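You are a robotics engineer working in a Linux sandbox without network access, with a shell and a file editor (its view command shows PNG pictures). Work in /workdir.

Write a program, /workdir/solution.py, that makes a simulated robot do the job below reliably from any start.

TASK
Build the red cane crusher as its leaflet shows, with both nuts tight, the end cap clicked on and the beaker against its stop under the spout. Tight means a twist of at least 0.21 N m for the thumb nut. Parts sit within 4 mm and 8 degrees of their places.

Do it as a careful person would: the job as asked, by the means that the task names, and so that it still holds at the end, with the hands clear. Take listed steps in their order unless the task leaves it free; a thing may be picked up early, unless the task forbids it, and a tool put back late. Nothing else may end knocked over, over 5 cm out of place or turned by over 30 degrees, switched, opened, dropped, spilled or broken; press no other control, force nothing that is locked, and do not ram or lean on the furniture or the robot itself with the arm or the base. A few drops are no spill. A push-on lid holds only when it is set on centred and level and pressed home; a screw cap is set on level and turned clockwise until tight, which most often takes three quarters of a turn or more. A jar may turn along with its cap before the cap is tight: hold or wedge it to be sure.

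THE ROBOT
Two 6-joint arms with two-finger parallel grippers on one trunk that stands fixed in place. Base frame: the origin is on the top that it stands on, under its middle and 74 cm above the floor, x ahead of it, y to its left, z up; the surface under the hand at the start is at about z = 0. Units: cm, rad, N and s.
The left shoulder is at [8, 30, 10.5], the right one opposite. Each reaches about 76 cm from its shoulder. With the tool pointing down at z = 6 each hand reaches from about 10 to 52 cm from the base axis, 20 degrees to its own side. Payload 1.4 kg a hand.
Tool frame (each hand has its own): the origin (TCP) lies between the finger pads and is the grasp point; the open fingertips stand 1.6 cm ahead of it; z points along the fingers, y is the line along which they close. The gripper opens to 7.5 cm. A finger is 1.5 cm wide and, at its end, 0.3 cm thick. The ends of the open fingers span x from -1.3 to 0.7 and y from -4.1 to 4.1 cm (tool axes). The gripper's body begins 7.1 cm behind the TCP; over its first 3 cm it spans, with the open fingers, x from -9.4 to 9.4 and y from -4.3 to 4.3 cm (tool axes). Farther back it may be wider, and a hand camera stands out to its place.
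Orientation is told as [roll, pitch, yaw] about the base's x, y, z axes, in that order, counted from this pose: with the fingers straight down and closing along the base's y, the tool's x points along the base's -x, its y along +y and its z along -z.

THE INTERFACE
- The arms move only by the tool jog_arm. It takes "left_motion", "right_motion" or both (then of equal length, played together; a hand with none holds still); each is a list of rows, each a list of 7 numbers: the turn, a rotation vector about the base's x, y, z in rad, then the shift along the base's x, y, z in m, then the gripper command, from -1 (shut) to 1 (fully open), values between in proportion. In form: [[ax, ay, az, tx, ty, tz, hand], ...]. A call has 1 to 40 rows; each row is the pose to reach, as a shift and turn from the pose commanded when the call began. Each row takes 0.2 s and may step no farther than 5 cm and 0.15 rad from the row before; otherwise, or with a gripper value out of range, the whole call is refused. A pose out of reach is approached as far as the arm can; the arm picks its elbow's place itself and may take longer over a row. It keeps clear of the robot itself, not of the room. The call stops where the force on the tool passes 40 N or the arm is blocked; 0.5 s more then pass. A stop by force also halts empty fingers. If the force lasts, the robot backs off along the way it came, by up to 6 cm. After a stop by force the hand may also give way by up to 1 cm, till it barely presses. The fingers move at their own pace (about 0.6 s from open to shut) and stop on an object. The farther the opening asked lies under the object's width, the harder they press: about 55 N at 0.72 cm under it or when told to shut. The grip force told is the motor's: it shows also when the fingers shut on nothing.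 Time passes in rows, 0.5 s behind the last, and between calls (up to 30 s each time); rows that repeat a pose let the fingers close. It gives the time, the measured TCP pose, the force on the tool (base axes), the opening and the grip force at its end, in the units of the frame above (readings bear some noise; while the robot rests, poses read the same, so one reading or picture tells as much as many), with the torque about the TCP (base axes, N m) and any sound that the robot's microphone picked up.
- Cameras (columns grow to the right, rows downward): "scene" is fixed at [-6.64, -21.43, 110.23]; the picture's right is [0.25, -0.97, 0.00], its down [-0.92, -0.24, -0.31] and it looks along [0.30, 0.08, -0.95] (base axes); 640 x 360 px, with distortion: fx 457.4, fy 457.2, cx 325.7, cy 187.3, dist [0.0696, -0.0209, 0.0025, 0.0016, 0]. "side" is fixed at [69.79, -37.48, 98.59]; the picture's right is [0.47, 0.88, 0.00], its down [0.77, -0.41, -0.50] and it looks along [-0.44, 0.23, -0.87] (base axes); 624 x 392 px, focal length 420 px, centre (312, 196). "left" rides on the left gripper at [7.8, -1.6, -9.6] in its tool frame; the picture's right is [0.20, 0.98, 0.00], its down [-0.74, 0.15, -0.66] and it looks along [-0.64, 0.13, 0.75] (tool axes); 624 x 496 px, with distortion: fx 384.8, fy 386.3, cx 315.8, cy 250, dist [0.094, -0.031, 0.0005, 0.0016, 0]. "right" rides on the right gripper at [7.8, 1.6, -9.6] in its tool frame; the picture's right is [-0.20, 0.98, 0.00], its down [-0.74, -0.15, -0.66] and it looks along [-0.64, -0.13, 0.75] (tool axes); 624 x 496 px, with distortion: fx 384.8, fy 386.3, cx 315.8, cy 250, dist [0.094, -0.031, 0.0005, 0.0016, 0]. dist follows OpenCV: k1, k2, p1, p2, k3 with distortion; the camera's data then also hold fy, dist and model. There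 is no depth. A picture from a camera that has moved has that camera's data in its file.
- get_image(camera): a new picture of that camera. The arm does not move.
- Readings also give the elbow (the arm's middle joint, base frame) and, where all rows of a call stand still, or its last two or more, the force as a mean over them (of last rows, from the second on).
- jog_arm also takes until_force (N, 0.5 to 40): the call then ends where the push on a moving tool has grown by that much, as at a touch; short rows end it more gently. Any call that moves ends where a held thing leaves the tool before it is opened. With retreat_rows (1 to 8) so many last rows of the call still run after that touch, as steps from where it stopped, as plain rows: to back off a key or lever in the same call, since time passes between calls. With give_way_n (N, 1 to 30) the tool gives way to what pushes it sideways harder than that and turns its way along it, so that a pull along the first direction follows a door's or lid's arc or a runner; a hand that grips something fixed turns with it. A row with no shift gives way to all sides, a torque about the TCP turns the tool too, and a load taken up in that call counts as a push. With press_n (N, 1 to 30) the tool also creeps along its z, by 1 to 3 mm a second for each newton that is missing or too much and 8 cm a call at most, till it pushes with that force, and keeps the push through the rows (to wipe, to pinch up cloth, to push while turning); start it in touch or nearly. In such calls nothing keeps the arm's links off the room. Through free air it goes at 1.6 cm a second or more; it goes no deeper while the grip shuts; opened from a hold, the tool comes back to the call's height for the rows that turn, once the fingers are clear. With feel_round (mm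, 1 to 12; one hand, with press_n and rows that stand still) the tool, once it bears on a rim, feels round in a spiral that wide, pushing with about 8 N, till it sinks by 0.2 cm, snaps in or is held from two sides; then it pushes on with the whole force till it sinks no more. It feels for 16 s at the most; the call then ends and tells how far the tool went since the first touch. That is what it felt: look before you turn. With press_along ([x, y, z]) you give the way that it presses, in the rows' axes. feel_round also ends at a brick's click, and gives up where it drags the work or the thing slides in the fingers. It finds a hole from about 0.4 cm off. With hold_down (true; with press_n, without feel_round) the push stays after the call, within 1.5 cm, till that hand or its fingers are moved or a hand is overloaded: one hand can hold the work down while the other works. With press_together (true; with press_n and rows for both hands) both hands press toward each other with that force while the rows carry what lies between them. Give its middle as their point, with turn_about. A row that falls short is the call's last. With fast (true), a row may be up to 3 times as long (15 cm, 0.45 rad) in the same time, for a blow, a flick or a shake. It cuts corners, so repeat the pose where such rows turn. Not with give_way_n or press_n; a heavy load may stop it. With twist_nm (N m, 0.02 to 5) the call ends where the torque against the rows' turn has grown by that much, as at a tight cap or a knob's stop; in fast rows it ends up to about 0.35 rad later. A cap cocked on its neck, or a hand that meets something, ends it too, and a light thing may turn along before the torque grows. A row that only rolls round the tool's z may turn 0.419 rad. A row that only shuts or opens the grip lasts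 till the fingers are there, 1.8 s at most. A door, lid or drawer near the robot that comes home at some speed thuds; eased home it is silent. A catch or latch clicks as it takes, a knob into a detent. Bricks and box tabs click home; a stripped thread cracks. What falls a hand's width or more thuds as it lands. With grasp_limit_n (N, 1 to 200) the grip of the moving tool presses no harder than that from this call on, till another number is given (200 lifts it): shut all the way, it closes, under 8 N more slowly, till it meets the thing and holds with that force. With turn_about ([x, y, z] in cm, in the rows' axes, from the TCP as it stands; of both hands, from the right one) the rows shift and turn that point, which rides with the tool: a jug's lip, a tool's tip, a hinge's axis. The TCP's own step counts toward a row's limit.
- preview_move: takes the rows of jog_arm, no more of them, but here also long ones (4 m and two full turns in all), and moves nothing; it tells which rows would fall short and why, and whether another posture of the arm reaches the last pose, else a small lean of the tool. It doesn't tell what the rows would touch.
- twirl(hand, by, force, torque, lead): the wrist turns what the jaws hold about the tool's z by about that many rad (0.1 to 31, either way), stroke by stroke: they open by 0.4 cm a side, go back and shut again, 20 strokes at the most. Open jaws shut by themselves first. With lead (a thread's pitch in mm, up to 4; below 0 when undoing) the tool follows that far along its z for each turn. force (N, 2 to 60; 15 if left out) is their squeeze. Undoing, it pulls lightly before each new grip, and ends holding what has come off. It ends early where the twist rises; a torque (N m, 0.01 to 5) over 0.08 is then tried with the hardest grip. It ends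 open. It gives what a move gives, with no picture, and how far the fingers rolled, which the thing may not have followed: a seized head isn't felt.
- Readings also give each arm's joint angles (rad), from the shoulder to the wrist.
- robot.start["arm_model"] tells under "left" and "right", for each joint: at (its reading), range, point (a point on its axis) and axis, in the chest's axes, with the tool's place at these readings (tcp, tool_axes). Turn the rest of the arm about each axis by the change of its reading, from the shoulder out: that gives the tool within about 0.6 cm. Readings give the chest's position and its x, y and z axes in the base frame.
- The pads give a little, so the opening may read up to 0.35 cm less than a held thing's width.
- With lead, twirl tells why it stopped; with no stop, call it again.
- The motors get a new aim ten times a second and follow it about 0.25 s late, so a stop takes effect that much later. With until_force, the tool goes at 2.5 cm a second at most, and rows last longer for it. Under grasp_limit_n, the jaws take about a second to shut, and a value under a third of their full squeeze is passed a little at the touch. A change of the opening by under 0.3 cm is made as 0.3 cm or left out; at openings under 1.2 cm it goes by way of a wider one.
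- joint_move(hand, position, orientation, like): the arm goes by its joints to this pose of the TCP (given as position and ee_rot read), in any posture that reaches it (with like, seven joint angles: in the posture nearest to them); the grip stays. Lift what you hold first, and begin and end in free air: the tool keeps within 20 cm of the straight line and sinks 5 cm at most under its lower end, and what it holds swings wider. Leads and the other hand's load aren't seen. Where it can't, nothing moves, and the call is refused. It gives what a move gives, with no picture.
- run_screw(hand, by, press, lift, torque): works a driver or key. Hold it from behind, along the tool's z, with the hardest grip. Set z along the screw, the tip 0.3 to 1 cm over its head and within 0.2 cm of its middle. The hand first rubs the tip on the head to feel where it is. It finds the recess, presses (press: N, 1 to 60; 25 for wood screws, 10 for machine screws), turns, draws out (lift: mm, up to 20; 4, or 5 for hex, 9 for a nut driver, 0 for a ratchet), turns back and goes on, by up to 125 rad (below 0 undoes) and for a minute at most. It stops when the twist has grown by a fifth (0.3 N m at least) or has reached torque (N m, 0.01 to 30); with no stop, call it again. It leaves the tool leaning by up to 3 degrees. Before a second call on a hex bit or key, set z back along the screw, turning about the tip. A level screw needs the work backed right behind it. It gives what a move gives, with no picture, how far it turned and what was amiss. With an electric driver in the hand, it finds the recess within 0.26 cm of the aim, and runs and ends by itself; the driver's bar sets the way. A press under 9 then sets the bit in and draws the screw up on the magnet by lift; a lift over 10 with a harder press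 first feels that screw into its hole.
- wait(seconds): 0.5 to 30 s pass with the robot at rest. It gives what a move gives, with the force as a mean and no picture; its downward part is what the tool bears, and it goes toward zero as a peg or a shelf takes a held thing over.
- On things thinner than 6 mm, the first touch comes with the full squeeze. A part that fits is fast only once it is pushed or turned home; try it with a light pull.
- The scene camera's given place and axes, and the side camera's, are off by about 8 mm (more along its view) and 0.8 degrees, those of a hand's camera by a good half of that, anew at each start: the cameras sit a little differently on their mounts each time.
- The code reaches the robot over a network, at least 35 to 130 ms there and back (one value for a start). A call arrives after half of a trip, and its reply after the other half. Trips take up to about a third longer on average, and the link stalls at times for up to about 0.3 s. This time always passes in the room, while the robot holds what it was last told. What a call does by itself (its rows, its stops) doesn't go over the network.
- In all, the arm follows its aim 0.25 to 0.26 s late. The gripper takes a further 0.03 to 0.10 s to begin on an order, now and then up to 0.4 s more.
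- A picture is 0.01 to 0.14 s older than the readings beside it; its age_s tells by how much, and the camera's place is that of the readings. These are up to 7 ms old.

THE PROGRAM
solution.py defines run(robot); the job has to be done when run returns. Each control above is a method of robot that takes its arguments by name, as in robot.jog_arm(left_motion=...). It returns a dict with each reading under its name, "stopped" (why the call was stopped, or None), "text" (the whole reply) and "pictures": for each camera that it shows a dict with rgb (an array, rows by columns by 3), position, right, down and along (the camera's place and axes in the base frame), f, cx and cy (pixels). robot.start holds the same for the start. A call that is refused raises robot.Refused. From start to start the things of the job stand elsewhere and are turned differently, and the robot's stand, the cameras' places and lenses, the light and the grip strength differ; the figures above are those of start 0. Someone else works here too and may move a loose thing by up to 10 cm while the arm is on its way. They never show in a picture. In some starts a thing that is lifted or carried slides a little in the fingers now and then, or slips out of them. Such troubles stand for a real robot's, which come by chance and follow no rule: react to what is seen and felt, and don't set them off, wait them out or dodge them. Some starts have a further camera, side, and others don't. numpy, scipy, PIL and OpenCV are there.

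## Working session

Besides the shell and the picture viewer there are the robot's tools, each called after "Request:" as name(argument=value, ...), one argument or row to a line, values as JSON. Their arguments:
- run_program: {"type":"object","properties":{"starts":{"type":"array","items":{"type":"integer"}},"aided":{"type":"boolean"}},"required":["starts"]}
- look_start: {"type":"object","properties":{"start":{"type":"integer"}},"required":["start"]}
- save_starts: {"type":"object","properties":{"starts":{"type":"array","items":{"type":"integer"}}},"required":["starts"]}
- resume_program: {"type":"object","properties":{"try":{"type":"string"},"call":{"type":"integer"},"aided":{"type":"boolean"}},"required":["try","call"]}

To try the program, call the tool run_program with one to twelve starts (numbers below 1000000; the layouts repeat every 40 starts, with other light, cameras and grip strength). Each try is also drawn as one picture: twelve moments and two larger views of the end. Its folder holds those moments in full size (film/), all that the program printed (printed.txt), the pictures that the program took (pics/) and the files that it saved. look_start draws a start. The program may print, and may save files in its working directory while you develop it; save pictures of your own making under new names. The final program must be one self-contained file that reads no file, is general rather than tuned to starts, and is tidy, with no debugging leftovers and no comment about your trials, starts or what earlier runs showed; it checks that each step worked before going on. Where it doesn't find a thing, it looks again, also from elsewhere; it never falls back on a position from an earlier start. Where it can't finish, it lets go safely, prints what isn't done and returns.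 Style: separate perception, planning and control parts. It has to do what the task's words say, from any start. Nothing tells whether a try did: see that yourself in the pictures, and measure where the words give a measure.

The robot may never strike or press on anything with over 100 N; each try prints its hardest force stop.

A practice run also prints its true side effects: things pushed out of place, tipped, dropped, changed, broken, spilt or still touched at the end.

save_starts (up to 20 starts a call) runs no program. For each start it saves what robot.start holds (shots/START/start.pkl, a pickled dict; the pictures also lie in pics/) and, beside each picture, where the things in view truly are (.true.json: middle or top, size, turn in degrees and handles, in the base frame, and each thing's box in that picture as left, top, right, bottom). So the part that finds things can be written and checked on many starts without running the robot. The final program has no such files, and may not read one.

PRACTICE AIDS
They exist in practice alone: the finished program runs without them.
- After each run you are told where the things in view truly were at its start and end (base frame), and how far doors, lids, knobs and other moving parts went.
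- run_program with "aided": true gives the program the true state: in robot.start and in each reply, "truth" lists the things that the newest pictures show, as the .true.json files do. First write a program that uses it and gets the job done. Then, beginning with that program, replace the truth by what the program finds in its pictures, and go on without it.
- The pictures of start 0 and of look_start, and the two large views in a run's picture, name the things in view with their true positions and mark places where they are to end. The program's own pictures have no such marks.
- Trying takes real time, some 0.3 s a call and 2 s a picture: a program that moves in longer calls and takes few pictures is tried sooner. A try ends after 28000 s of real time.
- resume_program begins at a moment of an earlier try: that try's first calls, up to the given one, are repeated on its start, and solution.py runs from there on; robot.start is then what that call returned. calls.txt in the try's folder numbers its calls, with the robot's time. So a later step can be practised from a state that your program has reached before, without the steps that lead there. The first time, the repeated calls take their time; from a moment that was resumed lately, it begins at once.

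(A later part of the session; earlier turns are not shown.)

```bash
cd /workdir; ./lg.sh 015_start3 8 9 '^slide|^plan' 150; grep -E "^(LEG|peck|VERIFY|off|side)" runs/015_start3/log.txt | sed -e 's/  */ /g;s/\[ /[/g;s/ \]/]/g' | cut -c1-75 | sed -n 16,45p; python3 -c "
import cv2,numpy as np
f=['runs/015_start18/v003_bus.jpg','runs/015_start3/v007_lon.jpg']
I=[cv2.imread(x) for x in f];cv2.imwrite('tmp/a.png',np.vstack(I))"
```

```text
LEG 8 top plate right 37.5 (0, 0, 0.4) False
 ! 189 jog_arm [('head pan, tilt', [0.15, 0.986])]
 ! 190 jog_arm [('head pan, tilt', [0.15, 0.986])]
sighted top plate [-0.32 0.22 -0.01] 225 1.05
 ! 192 jog_arm [('head pan, tilt', [0.15, 0.986])]
sighted top plate [0.05 0.01 0.11] 229 1.04
 ! 194 jog_arm [('head pan, tilt', [0.15, 0.986])]
at grasp [0.06 0.05 -0.02]
 ! 195 jog_arm [('head pan, tilt', [0.15, 0.986])]
closed top plate -0.03 51.6
 ! 196 jog_arm [('head pan, tilt', [0.15, 0.986])]
hold 0.98 [-0.18 -0.04 0.21 0.07 0.01 0.03]
 ! 198 jog_arm [('head pan, tilt', [0.15, 0.986])]
 ! 199 jog_arm [('head pan, tilt', [0.15, 0.986])]
 ! 200 jog_arm [('stopped', 'stopped in row 6 (right hand): the held thing left the tool; the commanded pose is now the measured one'), ('head pan, ti
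LEG 3 long roll left -60.0 (0, 0, 6.4) False
side view 0.63 10
off [-3.85 7.45 6.84] tilt [-4.29 -2.15] yaw -172.08
peck 1.5 1.29 [0.04 0.07 0.] [0.0, 0.0, -2.8] 4.26
peck 1.5 1.14 [0. 0. 0.] [-0.3, -0.9, -3.7] 4.26
VERIFY long roll 0.7 253.38 [0.14 -0.36 0.02 0.08 0.13 0.19]
LEG 4 short roll left 22.5 (0, 0, 9.3) False
side view 0.97 0
off [1.84 -2.56 5.9] tilt [-5.16 4.74] yaw 72.41
peck 1.5 1.07 [0.12 -0.04 -0.] [1.7, -3.6, -2.0] 1.14
VERIFY short roll 0.67 253.51 [0.07 0.45 0. 0. 0.09 0.1]
LEG 5 short roll left 22.5 (0, 0, 9.3) False
side view 0.8 140
off [-2.27 -2.48 5.23] tilt [0.95 -0.16] yaw 29.93
peck 1.5 1.05 [0.06 -0.04 -0.] [2.2, -2.6, -0.9] 1.14
VERIFY short roll 0.62 322.58 [-0.5 -0.36 0.04 -0.01 -0.06 0.07]
LEG 6 sleeve right -52.5 (0, 0, 4.2) False
side view 0.0 0
off [-1.03 -4.01 9.61] tilt [-8.01 -4.49] yaw 172.07
peck 10.6 9.86 [0.12 0.03 -0.] [0.6, 4.0, 0.9] 1.75
VERIFY sleeve 0.99 112.59 [-0.01 0.21 0.1 -0.05 0.03 0.1]
LEG 7 sleeve right -45.0 (0, 0, 4.2) False
side view 1.07 9
off [0.43 0.34 12.44] tilt [-0.01 -0.28] yaw 142.74
peck 10.6 9.96 [0.02 0.08 -0.] [1.9, -0.2, 0.7] 1.79
VERIFY sleeve 0.97 174.74 [-0.26 -0.18 -0.03 -0.01 -0.01 0.02]
LEG 8 top plate right 37.5 (0, 0, 0.4) False
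```

View /workdir/tmp/a.png

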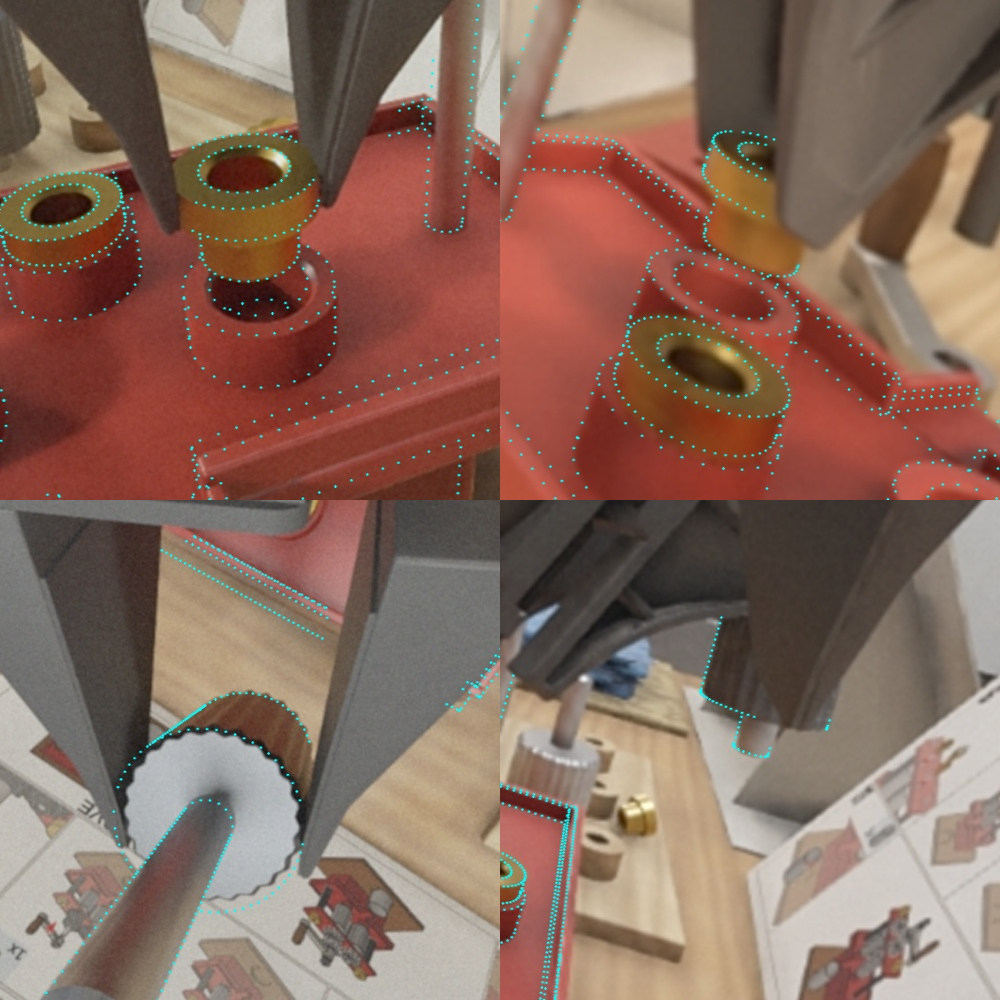

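```bash
cd /workdir; cat > dev/sub.py <<'E'
def sub(f,a,b,n=1):
    f=f if '/' in f else [x for x in __import__('glob').glob('/workdir/src/%s*.py'%f)][0]
    s=open(f).read();assert a in s,(f,a);open(f,'w').write(s.replace(a,b) if n==0 else s.replace(a,b,n))
def between(f,a,b,new):
    """replace from the start of a up to (not including) b; b None = to the end"""
    f=f if '/' in f else [x for x in __import__('glob').glob('/workdir/src/%s*.py'%f)][0]
    s=open(f).read();i=s.index(a);j=len(s) if b is None else s.index(b,i+1);open(f,'w').write(s[:i]+new+s[j:])
E
python3 - <<'E'
exec(open('/workdir/dev/sub.py').read())
sub('i_','[110.0, 110.0, 110.0,','[250.0, 250.0, 250.0,')
sub('k_',"worker.go(hand, worker.space(hand).way_out(self.posture(seat.gates[0] + 0.8), 0.7, worker.rng)[-1])","""waiting = np.array([self.posture(seat.gates[0] + more) for more in (0.8, 1.1, 1.4, 1.7)])
        merits = worker.space(hand).clearance(waiting, 0.8) + 0.02 * np.arange(4) * (self.arm.room(waiting) > 0.04)
        worker.go(hand, waiting[merits.argmax()])""")
sub('k_',"""            left, aside = self.offset()
""","""            if gate - 0.35 <= self.offset()[0] < gate - 0.05:
                drive.reach(hand, shifted(self.seated, trim + (low - 0.35) * self.out), 2.5)
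            left, aside = self.offset()
""")
sub('k_',"max(gate - 0.85, seat.drop - 0.3)","max(gate - 0.7, seat.drop - 0.2)")
sub('k_',"self.slide(self.seat.drop - 0.35)","self.slide(self.seat.drop - 0.25)")
sub('/workdir/dev/devrun.py',"'truth','chest')","'truth','chest','head')")
E
./mk.sh tmp/e2.py
```

```text
(no output)
```

Request:
run_program(
  starts=[3,18,21],
  aided=true,
)

```text
start 3: the program ran to its end; ended at 474 s after 267 calls; force stops 0; side effects: none; picture: runs/016_start3/film.png
truly, at the start (base frame, cm): crusher base middle [28.2, 4.1, 9.3], turned -91.0 degrees; juice beaker middle [27.0, 30.5, 3.6], turned 79.0 degrees; brass bush middle [28.0, 46.3, 2.1], turned 34.0 degrees; brass bush middle [41.1, 32.7, 2.2], turned -24.0 degrees; brass bush middle [26.3, 22.7, 2.1], turned 54.0 degrees; brass bush middle [16.1, 43.6, 2.1], turned 161.0 degrees; brass bush middle [16.4, 27.6, 2.1], turned -100.0 degrees; brass bush middle [16.2, 37.5, 2.1], turned -53.0 degrees; long roll middle [47.5, 35.2, 2.2], turned -175.0 degrees; short roll middle [29.7, 39.3, 6.9], turned -37.0 degrees; short roll middle [35.0, 22.0, 6.9], turned -114.0 degrees; spacer sleeve middle [33.5, -32.7, 5.4], turned -90.0 degrees; spacer sleeve middle [33.5, -38.5, 5.4], turned -90.0 degrees; top plate middle [41.0, -27.5, 2.6], turned -90.0 degrees; gear middle [27.9, -33.8, 2.2], turned 95.0 degrees; gear middle [27.0, -26.5, 2.2], turned -90.0 degrees
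truly, at the end (base frame, cm): crusher base middle [28.2, 4.1, 9.3], turned -91.0 degrees; juice beaker middle [27.0, 30.5, 3.6], turned 79.0 degrees; brass bush middle [33.2, 4.0, 17.0], turned -113.0 degrees; brass bush middle [29.8, 1.0, 17.0], turned -62.0 degrees; brass bush middle [33.1, 4.0, 9.1], turned 65.0 degrees; brass bush middle [16.1, 43.6, 2.1], turned 161.0 degrees; brass bush middle [29.7, 1.0, 9.1], turned 64.0 degrees; brass bush middle [29.8, 7.3, 9.1], turned 179.0 degrees; long roll middle [33.1, 4.0, 15.6], turned -116.0 degrees; short roll middle [29.9, 7.2, 14.1], turned -93.0 degrees; short roll middle [29.8, 1.0, 14.1], turned -139.0 degrees; spacer sleeve middle [31.5, 12.3, 12.2], turned -14.0 degrees; spacer sleeve middle [31.3, -4.1, 12.2], turned -38.0 degrees; top plate middle [31.4, 4.1, 16.7], turned -91.0 degrees; gear middle [27.9, -33.8, 2.2], turned 95.0 degrees; gear middle [27.0, -26.5, 2.2], turned -90.0 degrees
11 no plan 11

start 18: the program ran to its end; ended at 45 s after 29 calls; force stops 0; side effects: none; picture: runs/016_start18/film.png
truly, at the start (base frame, cm): crusher base middle [26.7, -15.6, 9.3], turned -25.0 degrees; juice beaker middle [28.4, 2.4, 3.6], turned 85.0 degrees; brass bush middle [34.2, 25.6, 2.1], turned 70.0 degrees; brass bush middle [19.2, 19.3, 2.1], turned 138.0 degrees; brass bush middle [17.9, 24.1, 2.1], turned 125.0 degrees; brass bush middle [34.9, 13.5, 2.1], turned -21.0 degrees; brass bush middle [44.5, -1.5, 1.1], turned 165.0 degrees; brass bush middle [21.1, 2.7, 2.1], turned -77.0 degrees; long roll middle [35.1, 6.5, 8.4], turned 9.0 degrees; short roll middle [54.1, 22.8, 2.4], turned -86.0 degrees; short roll middle [20.3, 11.3, 6.9], turned 78.0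 degrees; spacer sleeve middle [31.7, -53.0, 5.4], turned -92.0 degrees; spacer sleeve middle [31.5, -58.8, 5.4], turned -92.0 degrees; top plate middle [39.3, -48.1, 2.6], turned -92.0 degrees; gear middle [39.3, -33.0, 1.9], turned -4.0 degrees; gear middle [25.6, -53.1, 2.2], turned -138.0 degrees
truly, at the end (base frame, cm): crusher base middle [26.7, -15.6, 9.3], turned -25.0 degrees; juice beaker middle [28.4, 2.4, 3.6], turned 85.0 degrees; brass bush middle [34.2, 25.6, 2.1], turned 70.0 degrees; brass bush middle [19.2, 19.3, 2.1], turned 138.0 degrees; brass bush middle [17.9, 24.1, 2.1], turned 125.0 degrees; brass bush middle [30.0, 21.8, 2.1], turned -20.0 degrees; brass bush middle [44.5, -1.5, 1.1], turned 165.0 degrees; brass bush middle [28.7, -11.3, 9.1], turned -96.0 degrees; long roll middle [35.1, 6.5, 8.4], turned 9.0 degrees; short roll middle [54.1, 22.8, 2.4], turned -86.0 degrees; short roll middle [20.3, 11.3, 6.9], turned 78.0 degrees; spacer sleeve middle [31.7, -53.0, 5.4], turned -92.0 degrees; spacer sleeve middle [31.5, -58.8, 5.4], turned -92.0 degrees; top plate middle [39.3, -48.1, 2.6], turned -92.0 degrees; gear middle [39.3, -33.0, 1.9], turned -4.0 degrees; gear middle [25.6, -53.1, 2.2], turned -138.0 degrees
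1 the bush is not where it was

start 21: the program ran to its end; ended at 423 s after 244 calls; force stops 0; side effects: none; picture: runs/016_start21/film.png
truly, at the start (base frame, cm): crusher base middle [30.0, -7.0, 9.3], turned -90.0 degrees; juice beaker middle [42.1, 18.6, 3.6], turned -72.0 degrees; brass bush middle [18.8, 18.2, 2.1], turned 75.0 degrees; brass bush middle [41.0, 28.8, 2.1], turned -151.0 degrees; brass bush middle [18.7, 41.5, 0.9], turned -150.0 degrees; brass bush middle [13.3, 29.1, 0.9], turned -116.0 degrees; brass bush middle [17.9, 10.0, 2.1], turned 65.0 degrees; brass bush middle [49.1, 27.4, 1.0], turned 120.0 degrees; long roll middle [39.8, 9.7, 8.4], turned -70.0 degrees; short roll middle [31.0, 21.0, 6.9], turned -116.0 degrees; short roll middle [37.8, 35.9, 6.9], turned -55.0 degrees; spacer sleeve middle [31.4, -46.3, 5.4], turned -100.0 degrees; spacer sleeve middle [30.4, -52.0, 5.4], turned -100.0 degrees; top plate middle [39.6, -42.4, 2.6], turned -100.0 degrees; gear middle [17.6, -24.1, 1.9], turned 131.0 degrees; gear middle [26.0, -39.0, 2.2], turned -100.0 degrees
truly, at the end (base frame, cm): crusher base middle [30.0, -7.0, 9.3], turned -90.0 degrees; juice beaker middle [42.1, 18.6, 3.6], turned -72.0 degrees; brass bush middle [31.6, -10.2, 9.1], turned 7.0 degrees; brass bush middle [31.6, -3.9, 9.1], turned 169.0 degrees; brass bush middle [13.3, 29.1, 0.9], turned -116.0 degrees; brass bush middle [34.8, -7.0, 9.1], turned 41.0 degrees; brass bush middle [32.5, 34.8, 2.2], turned 0.0 degrees; long roll middle [34.8, -7.0, 15.6], turned 155.0 degrees; short roll middle [31.7, -10.2, 14.1], turned -155.0 degrees; short roll middle [31.6, -3.8, 14.1], turned -108.0 degrees; spacer sleeve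 middle [33.2, 1.3, 12.2], turned 4.0 degrees; spacer sleeve middle [33.2, -15.2, 12.2], turned -19.0 degrees; top plate middle [33.3, -7.0, 16.7], turned -90.0 degrees; gear middle [17.7, -24.1, 1.9], turned 131.0 degrees; gear middle [26.0, -39.0, 2.2], turned -100.0 degrees; gear middle [24.8, -49.3, 2.2], turned -152.0 degrees
9 the bush is not where it was
```

```bash
cd /workdir; for s in 3 21; do ./lg.sh 016_start$s 8 10 '^slide|^plan|^sighted|^hold|^at|^closed|^ v' 110|head -24; done; ls runs/016_start3/ck* runs/016_start21/ck*| tail -13 | tr '\n' ' '; tail -5 runs/016_start3/log.txt
```

```text
LEG 8 top plate right 37.5 (0, 0, 0.4) False
side view 0.79 115
measure basr 0.00/0 basl 0.47/68 topr 1.00/209 topl 0.92/289 bias [0.22 0.04 -0.12 -0.02 -0.01 0.03] [0.26 -0.
 v017
off [-0.06 0.04 8.18] tilt [0.02 -0.14] yaw -0.32
peck 6.4 5.7 [-0.03 -0. -0.] [3.4, 2.6, 0.0] 5.97
measure basr 0.00/0 basl 0.43/40 topr 0.98/192 topl 0.87/283 bias [0.04 -0.08 -0.14 0.03 0.03 -0.02] [0.34 -0.
 v018
off [0.03 0.07 3.58] tilt [-0.49 0.1] yaw -0.38
peck 3.3 2.45 [-0.01 -0.09 0.] [1.9, 1.6, 0.3] 5.97
measure basr 0.00/0 basl 0.49/31 topr 0.96/191 topl 0.88/278 bias [0.1 0.13 0.06 0.06 0.09 0.09] [0.3 0.38 0.0
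 v019
off [0.01 -0.05 2.85] tilt [-0.08 0.18] yaw -0.05
peck 2.3 1.51 [-0.04 -0.02 -0.] [2.0, 2.5, -0.4] 5.97
measure basl 0.61/47 basr 0.36/18 bias [0.23 0.07 0.02 0.03 -0.05 -0.09] [0.33 -0.14 -0.07 0.03 -0.02 -0.03]
 v020
VERIFY top plate 0.81 405.8 [-0.35 0.1 0.03 -0.03 0. -0.]
== checkpoint 218 done8 t=391 cpu=26
no hand can take the bush up
LEG 9 bush left 30.0 (0, 0, 1.4) False
side view 0.69 135
measure basl 0.54/22 basr 0.51/37 busl 0.68/94 busr 0.55/32 bias [-0.1 -0.17 0.11 -0.06 0.01 0.04] [0.15 -0.18
 v021
off [-0.2 -0.27 8.45] tilt [1.07 1.31] yaw -52.33
LEG 8 top plate right -30.0 (0, 0, 0.4) False
side view 0.83 101
measure basr 0.71/70 basl 0.32/50 topr 0.83/240 topl 1.01/249 bias [-0.33 -0.54 -0.3 0.03 0.03 0.02] [-0.14 0.
 v017
off [0.04 -0.05 7.96] tilt [0.94 0.87] yaw -1.0
peck 6.4 5.71 [0.01 0.06 0.] [2.8, 0.0, -1.1] 5.99
measure basr 0.52/175 basl 0.43/32 topr 0.85/214 topl 1.01/242 bias [0.17 0.04 -0.06 -0. 0.06 -0.05] [-0.15 0.
 v018
off [-0.11 -0.24 3.78] tilt [-0.33 0.73] yaw 0.27
peck 3.3 2.52 [0.14 -0.08 0.] [2.8, 0.1, -0.2] 5.99
measure basr 0.58/120 basl 0.17/15 topr 0.92/214 topl 0.98/236 bias [0.07 -0.32 0.02 -0. 0.05 -0.03] [-0.1 -0.
 v019
off [0.11 0.13 2.61] tilt [-0.01 -0.31] yaw -0.06
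peck 2.3 1.63 [-0.02 -0.07 -0.] [2.7, 0.0, -0.3] 5.99
measure basl 0.54/37 basr 0.50/323 bias [-0.06 -0.04 -0.2 0.01 -0.03 0.03] [-0.02 0.1 -0.03 0.02 0.1 -0.02]
 v020
VERIFY top plate 0.93 581.22 [-0.15 0.02 -0.47 0.04 0.09 0.04]
== checkpoint 225 done8 t=379 cpu=24
LEG 9 bush left -142.5 (0, 0, 0.45) True
put [-0.06 -0.07 -0.18]
LEG 9 bush left 37.5 (0, 0, 1.4) False
runs/016_start21/ck_194_done7.pkl runs/016_start21/ck_225_done8.pkl runs/016_start3/ck_022_done0.pkl runs/016_start3/ck_044_done1.pkl runs/016_start3/ck_066_done2.pkl runs/016_start3/ck_091_done3.pkl runs/016_start3/ck_113_done4.pkl runs/016_start3/ck_134_done5.pkl runs/016_start3/ck_159_done6.pkl runs/016_start3/ck_187_done7.pkl runs/016_start3/ck_218_done8.pkl runs/016_start3/ck_244_done9.pkl runs/016_start3/ck_267_done10.pkl measure basl 0.11/7 basr 0.51/36 bias [ 0.01  0.28 -0.07 -0.02 -0.09 -0.19] [ 0.15 -0.14 -0.02 -0.01  0.09  0.04]
  v024
VERIFY bush 0.75 91.45 [-0.35  0.51  0.05 -0.08  0.08  0.15]
== checkpoint 267 done10 t=474 cpu=30
no hand can take the bush up
```

```bash
cd /workdir; cat > tmp/n1.py <<'E'
exec(open('/workdir/dev/lib.py').read())
src=open('/workdir/dev/devrun.py').read();exec(src[src.index('def unpack_scene'):src.index('def dev_setup')])
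M=models()
def runlen(ok):
    ok=np.r_[ok,ok];best=c=0
    for o in ok: c=c+1 if o else 0;best=max(best,c)
    return min(best,len(ok)//2)
for s in range(0,40,2):
    c,y=tbase(s);base=Part(BASE,Frame(pose((*c,0))@spin(y*DEG),None));S=Scene(base,{})
    S.parts=[Part(t.kind,Frame(pose(t.place),None,base.frame),t) for t in SEATS[:12]]
    out=[]
    for seat in SEATS[12:14]:
        best=(0,)
        for h in HANDS:
            sp=Space(M[h],hand_balls(h,3.9),S.solids());holds,poss=holds_for(NUT,NUT.grips[0])
            for i in np.flatnonzero((np.abs(LEANS)<1.1)&poss[:,0]):
                e=posture_efforts(sp,base.frame.at@pose(seat.place)@holds[i],[0*Z,1.5*Z])
                r=(runlen(np.isfinite(e))-1)*15
                if r>best[0]: best=(r,h[0],round(LEANS[i]/DEG))
        out.append(best)
    print(s,c,y,out)
E
python3 tmp/n1.py
```

```text
0 [24.2, -6.3] 106.0 [(105, 'l', 45), (135, 'l', 45)]
2 [33.6, 21.2] -92.0 [(120, 'l', 30), (120, 'l', 30)]
4 [34.9, -4.9] -92.0 [(135, 'l', 52), (120, 'r', 30)]
6 [27.7, 21.9] 159.0 [(120, 'l', 38), (75, 'r', 45)]
8 [29.3, -6.4] -88.0 [(120, 'l', 38), (120, 'r', 30)]
10 [21.8, 10.6] 166.0 [(120, 'l', 30), (105, 'l', 38)]
12 [22.5, 28.5] -93.0 [(105, 'l', 30), (105, 'l', 30)]
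14 [32.8, 3.4] 88.0 [(120, 'r', 38), (120, 'l', 38)]
16 [29.4, -17.8] -81.0 [(120, 'l', 60), (120, 'r', 30)]
18 [26.7, -15.6] -25.0 [(120, 'l', 38), (120, 'r', 38)]
20 [27.6, -2.9] 88.0 [(120, 'r', 38), (120, 'l', 38)]
22 [25.9, 28.5] 82.0 [(105, 'r', 60), (90, 'l', 22)]
24 [22.4, -8.6] -158.0 [(120, 'r', 30), (105, 'l', 38)]
26 [30.0, -17.0] -90.0 [(135, 'r', 45), (120, 'r', 38)]
28 [27.1, 2.4] 83.0 [(120, 'l', 38), (120, 'r', 45)]
30 [26.8, 3.7] -92.0 [(120, 'l', 38), (120, 'r', 38)]
32 [23.5, 11.4] 172.0 [(120, 'l', 38), (120, 'r', 45)]
34 [26.5, -6.7] 90.0 [(105, 'l', 45), (120, 'l', 30)]
36 [28.5, 12.6] -5.0 [(120, 'r', 52), (120, 'l', 38)]
38 [31.4, 2.8] -105.0 [(120, 'l', 38), (120, 'r', 30)]
```

```bash
cd /workdir; cat > tmp/e3.py <<'E'
exec(open('/workdir/tmp/e2.py').read().split('def run(')[0])
def longest_run(ok):
    best=[];cur=[]
    for k in range(2*len(ok)):
        cur=cur+[k%len(ok)] if ok[k%len(ok)] else []
        if len(cur)>len(best) and len(cur)<=25: best=cur
    return best
def run(robot):
    robot=Spy(robot);W=resume(robot,'016_start3/ck_267');d=W.drive;record(d);S=W.scene;seat=SEATS[12]
    part=[p for p in S.parts if p.kind is NUT][0]
    for g in (NUT.grips[0],):
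        holds,poss=holds_for(NUT,g);poss=poss.copy();poss[(np.abs(LEANS)<0.5)]=False
        M.holds_for=lambda k,gg,old=holds_for:(holds,poss) if k is NUT else old(k,gg)
    leg=Handling(W.arms,S,part).first_leg(seat);h=leg.hand;log('LEG',h,np.arctan2(-leg.hold[2,0],-leg.hold[2,2])/DEG)
    W.pick(part,leg);F=Fitting(W,h,seat);F.arrive();F.measure(1.5)
    arm=W.arms[h];at=F.seated@W.in_tool(h);c=at[:3,3]
    turned=lambda a:pose(c)@spin(a)@pose(-c)@F.seated
    turns=np.arange(-36,36)*5*DEG
    sp=Space(arm,hand_balls(h,3.9),S.solids(),W.balls(OTHER[h]))
    r=turns[longest_run(np.isfinite(posture_efforts(sp,turned(turns),[0.1*Z,1.6*Z])))];log('range',r[0]/DEG,r[-1]/DEG)
    lo,hi=r[0],r[-1]
    def sweep(a,b,z,step,opening=None,**k):
        n=int(abs(a-b)/step)+1;return d.play(h,arm.joints_for(shifted(turned(np.linspace(a,b,n+1)[1:]),z*Z)),opening,**k)
    def state(tag):
        lag=step_between(d.tool(h),arm.tool(d.wish[h]));log(tag,*F.offset(),'lag',lag[:3]/DEG,'f',d.readings[h+'_ft_force'],'m',d.readings[h+'_moment'],d.opening(h))
    d.reach(h,shifted(F.seated,2.3*Z));sweep(0,hi,2.3,7*DEG);d.play(h,[d.wish[h]]);state('top')
    d.reach(h,shifted(turned(hi),0.9*Z),2.5);state('down')
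    z=F.offset()[0];W.seated=F.seated;save_state(W,robot,'nut')
    for k in range(7):
        sweep(hi,(hi+lo)/2,z-0.3,3*DEG,twist_nm=0.3);state('half');sweep((hi+lo)/2,lo,z-0.3,3*DEG,twist_nm=0.3);state('end')
        p=d.picture(OTHER[h]);own=d.picture(h);part.frame.parent=own.frame
        if k==0: find_crusher(S,[own,p],part);log('nut',(inverse(S.base.frame.at@pose(seat.place))@part.frame.world())[:3,3]);z=F.offset()[0]
        d.fingers(h,4.0);sweep(lo,hi,z,7*DEG)
        if k==0:
            del W.held[h];part.frame=Frame(inverse(S.base.frame.at)@part.frame.world(),None,S.base.frame);part.seat=seat;S.parts.append(part)
            org=inverse(F.seated)@np.r_[c,1];F.offset=lambda:((d.tool(h)@org)[2]-c[2],(d.tool(h)@org)[:2]-c[:2])
        part.frame.parent=S.base.frame;part.frame.cov=doubt(2*DEG,.3);f=find_crusher(S,[d.picture(h),d.picture(OTHER[h])]);z=part.frame.at[2,3]-17.1;log('NUT',*f[part],part.frame.at[:3,3]-seat.place,part.frame.at[:2,2]/DEG)
        d.reach(h,shifted(turned(hi),z*Z));d.fingers(h,2.0);state('closed')
E
./mk.sh tmp/e3.py
```

```text
(no output)
```

Request:
resume_program(
  try="016_start3",
  call=267,
  aided=true,
)

```text
start 3: the program crashed; ended at 493 s after 5 calls; force stops 0; side effects: none; picture: runs/017_start3/film.png
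truly, at the start (base frame, cm): crusher base middle [28.2, 4.1, 9.3], turned -91.0 degrees; juice beaker middle [27.0, 30.5, 3.6], turned 79.0 degrees; brass bush middle [28.0, 46.3, 2.1], turned 34.0 degrees; brass bush middle [41.1, 32.7, 2.2], turned -24.0 degrees; brass bush middle [26.3, 22.7, 2.1], turned 54.0 degrees; brass bush middle [16.1, 43.6, 2.1], turned 161.0 degrees; brass bush middle [16.4, 27.6, 2.1], turned -100.0 degrees; brass bush middle [16.2, 37.5, 2.1], turned -53.0 degrees; long roll middle [47.5, 35.2, 2.2], turned -175.0 degrees; short roll middle [29.7, 39.3, 6.9], turned -37.0 degrees; short roll middle [35.0, 22.0, 6.9], turned -114.0 degrees; spacer sleeve middle [33.5, -32.7, 5.4], turned -90.0 degrees; spacer sleeve middle [33.5, -38.5, 5.4], turned -90.0 degrees; top plate middle [41.0, -27.5, 2.6], turned -90.0 degrees; gear middle [27.9, -33.8, 2.2], turned 95.0 degrees; gear middle [27.0, -26.5, 2.2], turned -90.0 degrees
truly, at the end (base frame, cm): crusher base middle [28.2, 4.1, 9.3], turned -91.0 degrees; juice beaker middle [27.0, 30.5, 3.6], turned 79.0 degrees; brass bush middle [33.2, 4.0, 17.0], turned -113.0 degrees; brass bush middle [29.8, 1.0, 17.0], turned -62.0 degrees; brass bush middle [33.1, 4.0, 9.1], turned 65.0 degrees; brass bush middle [16.1, 43.6, 2.1], turned 161.0 degrees; brass bush middle [29.7, 1.0, 9.1], turned 64.0 degrees; brass bush middle [29.8, 7.3, 9.1], turned 179.0 degrees; long roll middle [33.1, 4.0, 15.6], turned -116.0 degrees; short roll middle [29.9, 7.2, 14.1], turned -93.0 degrees; short roll middle [29.8, 1.0, 14.1], turned -139.0 degrees; spacer sleeve middle [31.5, 12.3, 12.2], turned -14.0 degrees; spacer sleeve middle [31.3, -4.1, 12.2], turned -38.0 degrees; top plate middle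 [31.4, 4.1, 16.7], turned -91.0 degrees; gear middle [27.9, -33.8, 2.2], turned 95.0 degrees; gear middle [27.0, -26.5, 2.2], turned -90.0 degrees
Traceback (most recent call last):
  File "solution.py", line 89, in run
    W.pick(part,leg);F=Fitting(W,h,seat);F.arrive();F.measure(1.5)
    ~~~~~~^^^^^^^^^^
  File "/workdir/build/b28225429.py", line 2082, in pick
    drive.reach(hand, shifted(grasp, share * back))
    ~~~~~~~~~~~^^^^^^^^^^^^^^^^^^^^^^^^^^^^^^^^^^^^
  File "/workdir/build/b28225429.py", line 1887, in reach
    raise Trouble(f"the {hand} arm stopped on its way ({stopped})")
crusher.Trouble: the left arm stopped on its way (left hand out of reach, approached as far as the arm can)
```

```bash
cd /workdir; cut -c1-400 runs/017_start3/log.txt; python3 - <<'E'
exec(open('/workdir/dev/lib.py').read())
R=pickle.load(open('/workdir/runs/017_start3/rec.pkl','rb'))
for r in R: print(r['hand'],r['aim'],r['read'],NOM[r['hand']].tool(r['read'])[:3,3],NOM[r['hand']].tool(r['read'])[:3,2])
d=pickle.load(open('/workdir/shots/3/start.pkl','rb'));print([j['range'] for j in d['arm_model']['left']['joints']] if 'joints' in d['arm_model']['left'] else d['arm_model']['left'].keys())
E
```

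```text
plan thumb nut 1.0 1.0
LEG left -37.5
sighted thumb nut [0.2  0.31 0.02] 105 0.87
  ! 272 jog_arm [('left hand out of reach, approached as far as the arm can', "row 2 (row 2: the arm would meet the robot's body; short by 1.0 cm and 0.0 rad)")]
right [-1.11 -0.3   1.24  1.43  1.55  0.01] [-1.1  -0.29  1.23  1.43  1.55  0.01] [ 17.25 -51.33  34.76] [ 0.34 -0.61 -0.72]
left [ 1.64  0.43  1.65  0.75  2.22 -1.79] [ 1.64  0.42  1.65  0.75  2.22 -1.78] [ 16.5  -14.5   11.17] [ 0.59 -0.29 -0.76]
left [ 1.63  0.65  1.39  1.02  2.17 -1.62] [ 1.63  0.64  1.41  1.01  2.17 -1.62] [ 16.6  -14.8    7.26] [ 0.56 -0.1  -0.82]
left [ 1.61  0.65  1.42  0.98  2.17 -1.63] [ 1.61  0.65  1.42  0.98  2.17 -1.63] [ 17.1  -14.95   6.63] [ 0.56 -0.1  -0.82]
dict_keys(['at', 'range', 'point', 'axis', 'slides', 'tcp', 'tool_axes'])
```

```bash
cd /workdir; python3 - <<'E'
exec(open('/workdir/dev/lib.py').read())
R=pickle.load(open('/workdir/runs/017_start3/rec.pkl','rb'));v=pickle.load(open('/workdir/tmp/scene3.pkl','rb'))['values']['left'];A=Arm('left');A.values=v;print(v[:6]/DEG,v[18:])
for r in R[1:]:
    for arm,q in((NOM['left'],r['aim']),(A,A.true_joints(r['aim']))):
        p,rad=arm.balls(q,hand_balls('left',4.9));n=len(rad)
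        D=np.array([s.distance(p)-rad for s in TRUNK]);i,j=np.unravel_index(D.argmin(),D.shape);print(i,j-n,p[j],rad[j],D.min().round(2),end=' | ')
    print()
E
grep -l "meet the robot" runs/*/log.txt runs/*/printed.txt | head
```

```text
[ 0.24  0.47 -0.15  1.11  2.05 -0.45] [-0.01 -0.02 -0.    0.36 -0.18  0.23]
3 -7 [ 5.86 28.   10.5 ] 3.6 -1.1 | 3 -7 [ 6.21 27.83 10.74] 3.6 -0.86 | 
3 -7 [ 5.89 28.   10.5 ] 3.6 -1.1 | 3 -7 [ 6.23 27.83 10.74] 3.6 -0.86 | 
3 -7 [ 5.91 28.   10.5 ] 3.6 -1.1 | 3 -7 [ 6.26 27.83 10.74] 3.6 -0.86 | 
runs/017_start3/log.txt
```

```bash
cd /workdir; python3 - <<'E'
exec(open('/workdir/dev/lib.py').read())
R=pickle.load(open('/workdir/runs/017_start3/rec.pkl','rb'))
for r in R[1:]:
        arm,q=NOM['left'],r['aim']
        p,rad=arm.balls(q,hand_balls('left',4.9));n=len(rad)
        D=np.array([s.distance(p)-rad for s in TRUNK[:3]]);
        for i in range(2): j=D[i].argmin();print(i,j-n,p[j],rad[j],D[i].min().round(2),end=' | ')
        print(arm.frames(q)[3:,:3,3].ravel())
E
cat runs/017_start3/calls.txt | tail -2
```

```text
0 -47 [ 6.65 -8.77 10.82] 1.4 4.76 | 1 -8 [ 3.47 -7.15 27.96] 4.6 4.87 | [  3.47  -7.15  27.96   3.31  -9.43  20.92   3.31  -9.43  20.92  16.44 -14.55  11.05]
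0 -47 [  6.07 -10.64   8.29] 1.4 5.55 | 1 -11 [ 4.26 -1.35 31.43] 3.4 5.59 | [  3.65 -12.47  25.75   3.62 -13.07  18.38   3.62 -13.07  18.38  16.56 -14.89   7.19]
0 -47 [  6.62 -10.65   7.66] 1.4 5.84 | 1 -11 [ 4.62 -1.35 31.08] 3.4 5.81 | [  4.14 -12.32  25.11   4.11 -13.03  17.74   4.11 -13.03  17.74  17.1  -14.95   6.63]
271 491.5 s get_image
272 492.6 s jog_arm
```

View /workdir/runs/017_start3/film.png

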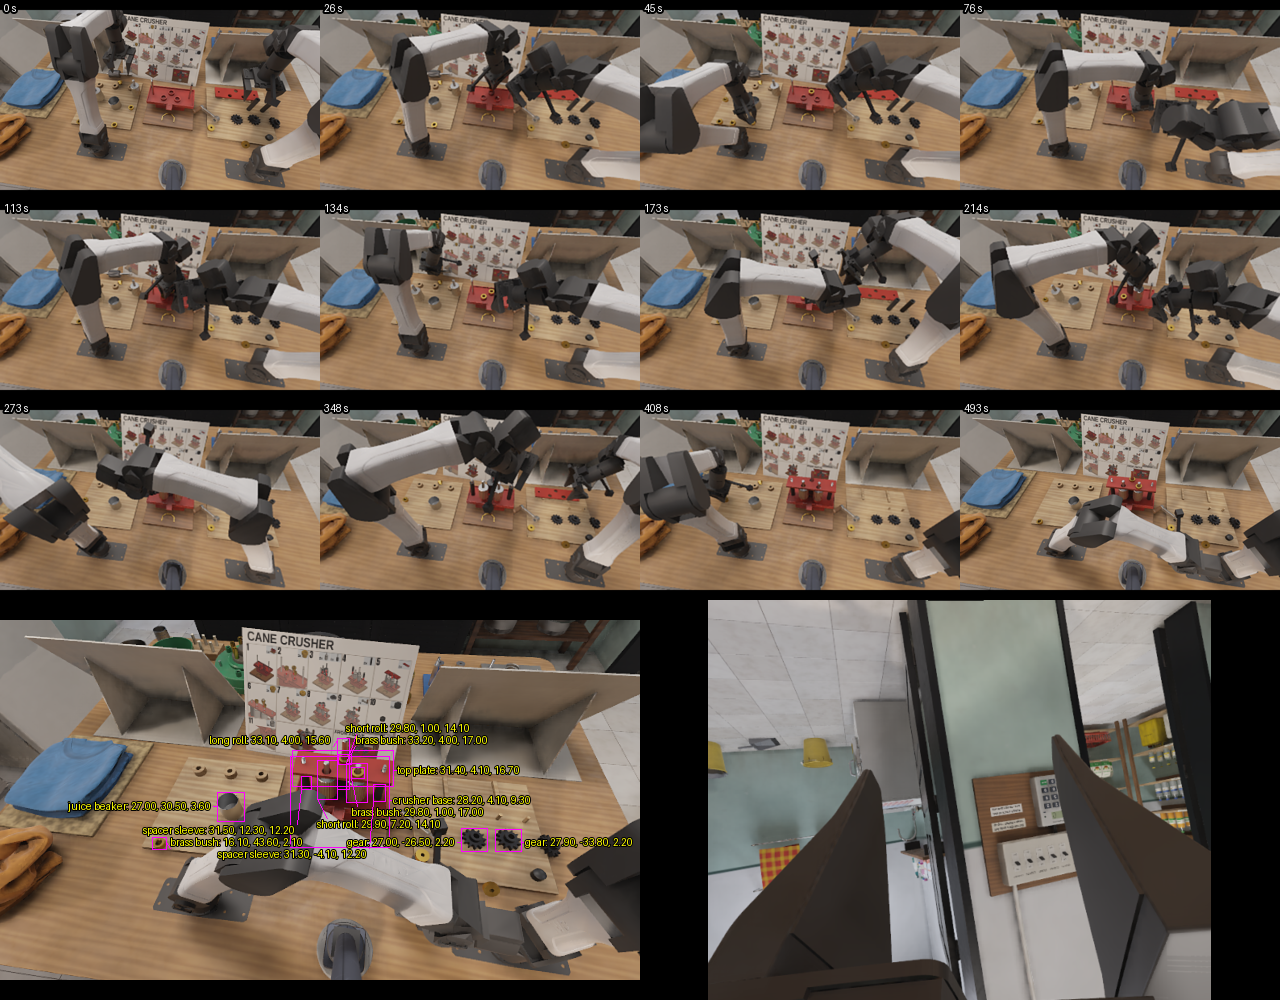

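```bash
cd /workdir; cat > tmp/e4.py <<'E'
def run(robot):
    d=Driver(robot);rng=np.random.default_rng(int(abs(robot.start['left_position'][0])*100));out=[]
    for h in HANDS:
        t=d.tool(h);az=-SIDE[h]*d.joints(h)[0]
        d.play(h,d.line(h,nudged(t,np.r_[-0.45*heading(az+np.pi/2),-2,0,13]),step=2))
    def space(h,floor=19): return Space(d.arms[h],hand_balls(h,7.5),[block((43,90),(-100,100),(0,27.5))][:floor>5],d.balls(OTHER[h]),floor=floor)
    def go(h,q): d.follow(h,space(h).path(d.joints(h),q,rng))
    for h in HANDS:
        o=OTHER[h]
        for oq in (PARK,np.array([0.5,0.3,1.3,0.9,1.57,0])):
            go(h,np.array([-0.2,0,1.3,1.0,1.57,0]));go(o,oq);sp=space(h,0.);q0=d.aim[h];n=0
            while n<130:
                q=rng.uniform([-0.3,-0.6,0.6,-1.3,0.4,-2],[1.95,1.4,2.6,1.5,2.7,2],(200,6));g=sp.clearance(q,9);q=q[(g>0.3)&(g<7)]
                for q1 in q:
                    way=q0+(q1-q0)*np.linspace(0,1,25)[1:,None]
                    if sp.clearance(way).min()<0.3: continue
                    rows=step_between(d.drawn[h].tool(q0),d.drawn[h].tool(way));rows=np.c_[rows[:,:3],rows[:,3:]/100,np.ones(len(rows))]
                    try: r=robot.preview_move(**{h+'_motion':rows.tolist()})
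                    except robot.Refused as e: continue
                    out.append((h,way,d.read(o),r['text']));n+=1
                    if n>=130: break
            pickle.dump(out,open('prev.pkl','wb'))
        go(o,np.array([-0.2,0,1.3,1.0,1.57,0]))
E
./mk.sh tmp/e4.py
```

```text
(no output)
```

Request:
run_program(
  starts=[3],
  aided=true,
)

```text
start 3: the program ran to its end; ended at 96 s after 532 calls; force stops 0; side effects: none; picture: runs/018_start3/film.png
truly, at the start (base frame, cm): crusher base middle [28.2, 4.1, 9.3], turned -91.0 degrees; juice beaker middle [27.0, 30.5, 3.6], turned 79.0 degrees; brass bush middle [28.0, 46.3, 2.1], turned 34.0 degrees; brass bush middle [41.1, 32.7, 2.2], turned -24.0 degrees; brass bush middle [26.3, 22.7, 2.1], turned 54.0 degrees; brass bush middle [16.1, 43.6, 2.1], turned 161.0 degrees; brass bush middle [16.4, 27.6, 2.1], turned -100.0 degrees; brass bush middle [16.2, 37.5, 2.1], turned -53.0 degrees; long roll middle [47.5, 35.2, 2.2], turned -175.0 degrees; short roll middle [29.7, 39.3, 6.9], turned -37.0 degrees; short roll middle [35.0, 22.0, 6.9], turned -114.0 degrees; spacer sleeve middle [33.5, -32.7, 5.4], turned -90.0 degrees; spacer sleeve middle [33.5, -38.5, 5.4], turned -90.0 degrees; top plate middle [41.0, -27.5, 2.6], turned -90.0 degrees; gear middle [27.9, -33.8, 2.2], turned 95.0 degrees; gear middle [27.0, -26.5, 2.2], turned -90.0 degrees
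truly, at the end (base frame, cm): crusher base middle [28.2, 4.1, 9.3], turned -91.0 degrees; juice beaker middle [27.0, 30.5, 3.6], turned 79.0 degrees; brass bush middle [28.0, 46.3, 2.1], turned 34.0 degrees; brass bush middle [41.1, 32.7, 2.2], turned -24.0 degrees; brass bush middle [26.3, 22.7, 2.1], turned 54.0 degrees; brass bush middle [16.1, 43.6, 2.1], turned 161.0 degrees; brass bush middle [16.4, 27.6, 2.1], turned -100.0 degrees; brass bush middle [16.2, 37.5, 2.1], turned -53.0 degrees; long roll middle [47.5, 35.2, 2.2], turned -175.0 degrees; short roll middle [29.7, 39.3, 6.9], turned -37.0 degrees; short roll middle [35.0, 22.0, 6.9], turned -114.0 degrees; spacer sleeve middle [33.5, -32.7, 5.4], turned -90.0 degrees; spacer sleeve middle [33.5, -38.5, 5.4], turned -90.0 degrees; top plate middle [41.0, -27.5, 2.6], turned -90.0 degrees; gear middle [27.9, -33.8, 2.2], turned 95.0 degrees; gear middle [27.0, -26.5, 2.2], turned -90.0 degrees
```

```bash
cd /workdir; python3 - <<'E'
import pickle,collections,re
O=pickle.load(open('runs/018_start3/prev.pkl','rb'))
c=collections.Counter(re.sub(r'[-\d.]+','#',o[3])[:230] for o in O)
for k,v in c.most_common(8): print(v,repr(k))
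print(next(o[3] for o in O if 'body' in o[3])[:700])
E
```

```text
490 'every row is in reach'
4 'right hand would fall short: row # (row #: the arm would meet the other arm; short by # cm and # rad; no clear posture reaches the last pose from here; it does with the tool turned by [#, #, #] rad about the base axes)'
2 'left hand would fall short: row # (row #: joint # at its end (# is at the shoulder); short by # cm and # rad; another posture of the arm reaches the last pose)'
2 'left hand would fall short: row # (row #: the arm would meet the other arm; short by # cm and # rad; no clear posture reaches the last pose from here; it does with the tool turned by [#, #, #] rad about the base axes)'
2 'right hand would fall short: row # (row #: joint # at its end (# is at the shoulder); short by # cm and # rad; another posture of the arm reaches the last pose)'
2 "right hand would fall short: row # (row #: the arm would meet the robot's body; short by # cm and # rad; no clear posture reaches the last pose from here; it does with the tool turned by [#, #, #] rad about the base axes)"
2 "right hand would fall short: row # (row #: the arm would meet the robot's body; short by # cm and # rad; another posture of the arm reaches the last pose)"
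2 'right hand would fall short: row #, # (row #: the arm would meet the other arm; short by # cm and # rad; another posture of the arm reaches the last pose)'
left hand would fall short: row 24 (row 24: the arm would meet the robot's body; short by 1.6 cm and 0.052 rad; no clear posture reaches the last pose from here)
```

```bash
cd /workdir; python3 - <<'E'
exec(open('/workdir/dev/lib.py').read())
import re
O=pickle.load(open('runs/018_start3/prev.pkl','rb'))
def gaps(h,q,oq):
    p,rad=NOM[h].balls(q,hand_balls(h,7.5));n=len(rad);op,orad=NOM[OTHER[h]].balls(oq,hand_balls(OTHER[h],7.5))
    D=[s.distance(p)-rad for s in TRUNK[:3]];A=norm(p[:,None]-op)-rad[:,None]-orad;i,j=np.unravel_index(A.argmin(),A.shape)
    return [d.min() for d in D]+[A.min()],[int(d.argmin()-n) for d in D]+[(int(i-n),int(j-len(orad)))],p,rad
ok=[]
for h,way,oq,t in O:
    if 'in reach' in t: ok.append(np.min([gaps(h,q,oq)[0] for q in way[-6:]],0));continue
    m=re.search(r'\(row (\d+): ([^;]*); short by ([\d.]+)',t);k=int(m[1])-1
    g,w,p,rad=gaps(h,way[k],oq);print(h[0],m[2][-22:],m[3],np.array(g),w,way[k] if 'other' not in m[2] else '')
ok=np.array(ok);print([np.sort(ok[:,k])[:12].round(1) for k in range(4)])
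E
```

```text
l (1 is at the shoulder) 2.2 [12.05  6.45 20.9  10.  ] [-57, -53, -10, (-172, -3)] [ 1.22 -0.2   2.15  0.18  0.57 -1.81]
l  meet the robot's body 1.6 [ 6.82  8.84 23.88 32.69] [-108, -16, -13, (-16, -1)] [ 0.8  -0.29  2.54  1.11  1.13  1.19]
l uld meet the other arm 2.0 [18.38 13.57 13.93  2.12] [-5, -11, -11, (-53, -1)] 
l  meet the robot's body 1.7 [ 9.77  5.43 15.74 22.75] [-108, -175, -8, (-123, -1)] [ 1.34 -0.52  2.02  1.1   0.86 -1.69]
l uld meet the other arm 0.9 [17.19 11.2   8.56  0.97] [-16, -8, -14, (-111, -1)] 
l (1 is at the shoulder) 1.7 [ 7.47  8.97 15.29  7.47] [-53, -53, -13, (-14, -3)] [ 1.38  0.48  1.37  1.2   1.55 -1.74]
l (1 is at the shoulder) 0.8 [ 9.05 10.81 18.65 19.93] [-117, -44, -13, (-14, -1)] [ 1.23  0.05  1.92  1.3   1.74 -1.67]
l uld meet the other arm 1.9 [19.36 14.02 13.03  1.58] [-6, -16, -8, (-67, -1)] 
l uld meet the other arm 0.5 [21.15 24.11 23.02 -0.89] [-7, -7, -13, (-108, -14)] 
l uld meet the other arm 2.2 [19.81  9.51  4.17  2.73] [-7, -24, -14, (-108, -13)] 
l (1 is at the shoulder) 3.0 [20.06 18.61  5.15 20.83] [-7, -45, -175, (-8, -10)] [ 1.25  0.16  0.98 -1.11  0.68 -1.46]
r (1 is at the shoulder) 0.2 [21.47 24.43 24.24 43.53] [-7, -7, -13, (-8, -1)] [ 0.38 -0.16  2.42  1.3   2.5  -2.  ]
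r uld meet the other arm 1.2 [19.83  7.61  7.99  2.8 ] [-7, -8, -14, (-117, -13)] 
r uld meet the other arm 3.4 [19.93 13.62 11.33  0.07] [-7, -8, -14, (-175, -1)] 
r (1 is at the shoulder) 0.7 [ 9.35  7.93 19.08 20.63] [-14, -15, -13, (-14, -3)] [ 1.41 -0.04  2.19  1.12  2.68 -1.54]
r uld meet the other arm 1.1 [19.27 18.12 16.77  2.63] [-6, -1, -13, (-122, -1)] 
r  meet the robot's body 1.4 [ 3.12  5.15 22.74  6.31] [-16, -16, -1, (-172, -6)] [ 1.21  0.69  2.21 -1.28  0.9   1.7 ]
r uld meet the other arm 1.8 [ 9.92  8.39 16.85 -0.49] [-8, -8, -13, (-111, -3)] 
r uld meet the other arm 0.6 [19.72 16.13  9.8   3.44] [-6, -8, -8, (-112, -13)] 
r  meet the robot's body 0.5 [ 4.7   5.95 20.13 25.27] [-118, -14, -8, (-14, -1)] [ 1.55 -0.36  2.36  1.28  1.66  1.75]
r uld meet the other arm 3.8 [14.94 13.78 22.97  6.64] [-3, -1, -13, (-97, -16)] 
r  meet the robot's body 2.4 [ 7.98  4.79 14.22  8.3 ] [-175, -117, -8, (-14, -1)] [ 1.4   0.17  1.55  1.01  0.97 -1.64]
r the arm is stretched 2.5 [20.31 20.44  8.43 27.67] [-7, -117, -117, (-116, -13)] [ 1.04  0.07  1.   -0.98  0.46 -0.73]
r (1 is at the shoulder) 1.2 [12.2  11.91 17.72 16.54] [-117, -44, -13, (-14, -1)] [ 1.22  0.17  1.62  1.37  1.55 -1.75]
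r  meet the robot's body 0.5 [ 9.06  4.29 18.32 27.98] [-117, -14, -8, (-14, -1)] [ 1.8  -0.42  2.36  1.48  1.29  1.61]
r  meet the robot's body 1.6 [ 5.68  6.49 21.63 19.35] [-58, -53, -11, (-14, -16)] [ 1.23 -0.21  2.23  1.36  1.17 -1.68]
r uld meet the other arm 1.7 [20.02 11.38 14.48  1.41] [-7, -16, -14, (-172, -1)] 
r (1 is at the shoulder) 0.4 [11.98 13.84 20.24 16.59] [-14, -15, -13, (-14, -16)] [ 1.15 -0.    2.29  1.11  2.32 -1.58]
r uld meet the other arm 1.2 [20.62 23.59 22.48  0.5 ] [-7, -7, -13, (-172, -8)] 
r uld meet the other arm 3.2 [18.86  5.63  8.18  0.32] [-16, -8, -14, (-175, -1)] 
[array([1.6, 1.7, 2.6, 2.8, 3. , 3.1, 3.2, 3.3, 3.5, 3.6, 3.6, 3.7]), array([1.5, 1.7, 1.7, 1.8, 1.9, 2.1, 2.1, 2.3, 2.4, 2.5, 2.6, 2.6]), array([1.6, 1.7, 2. , 2.1, 2.3, 2.4, 2.7, 2.8, 2.8, 2.9, 3. , 3.1]), array([0. , 0.2, 0.3, 0.3, 0.6, 0.7, 0.8, 0.9, 1. , 1.1, 1.1, 1.2])]
```

```bash
cd /workdir; python3 - <<'E'
exec(open('/workdir/dev/lib.py').read())
import re
O=pickle.load(open('runs/018_start3/prev.pkl','rb'))
def show(h,q,tag):
    F=NOM[h].frames(q);T=F[6];print(tag,h[0],'tcp',T[:3,3].round(0),'cam',carry(T,(9,0,-10.7)).round(0),'palm',carry(T,(-9,0,-7)).round(0),'wrist',F[4,:3,3].round(0),'j4',F[3,:3,3].round(0))
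for h,way,oq,t in O:
    if 'in reach' in t or 'other arm' in t: continue
    m=re.search(r'\(row (\d+): ([^;]*); short by ([\d.]+)',t);k=int(m[1])-1
    a=norm(step_between(NOM[h].tool(2*way[0]-way[1]),NOM[h].tool(way[k]))[:3])
    if a<2.95: show(h,way[k],'%s %.2f'%(m[2][-12:],a))
show('left',np.array([1.63,0.65,1.39,1.02,2.17,-1.62]),'mine')
E
```

```text
robot's body 1.37 l tcp [ 6. 14.  5.] cam [ 4. 13. 19.] palm [16. 19.  7.] wrist [17. 19. 18.] j4 [18. 18. 25.]
robot's body 1.98 r tcp [10. 20.  8.] cam [ 5.  7. 10.] palm [21. 16.  7.] wrist [20.  5.  8.] j4 [17. -1.  9.]
robot's body 0.76 r tcp [  4. -15.   6.] cam [ -6. -12.  16.] palm [ 12. -16.  14.] wrist [  6. -13.  23.] j4 [  6. -12.  31.]
robot's body 1.16 r tcp [ -5. -22.  10.] cam [-11. -19.  22.] palm [  5. -19.  14.] wrist [  3. -16.  24.] j4 [  2. -14.  31.]
mine l tcp [ 16. -15.   7.] cam [ 18. -14.  21.] palm [  5. -14.   8.] wrist [  3. -13.  18.] j4 [  3. -12.  26.]
```

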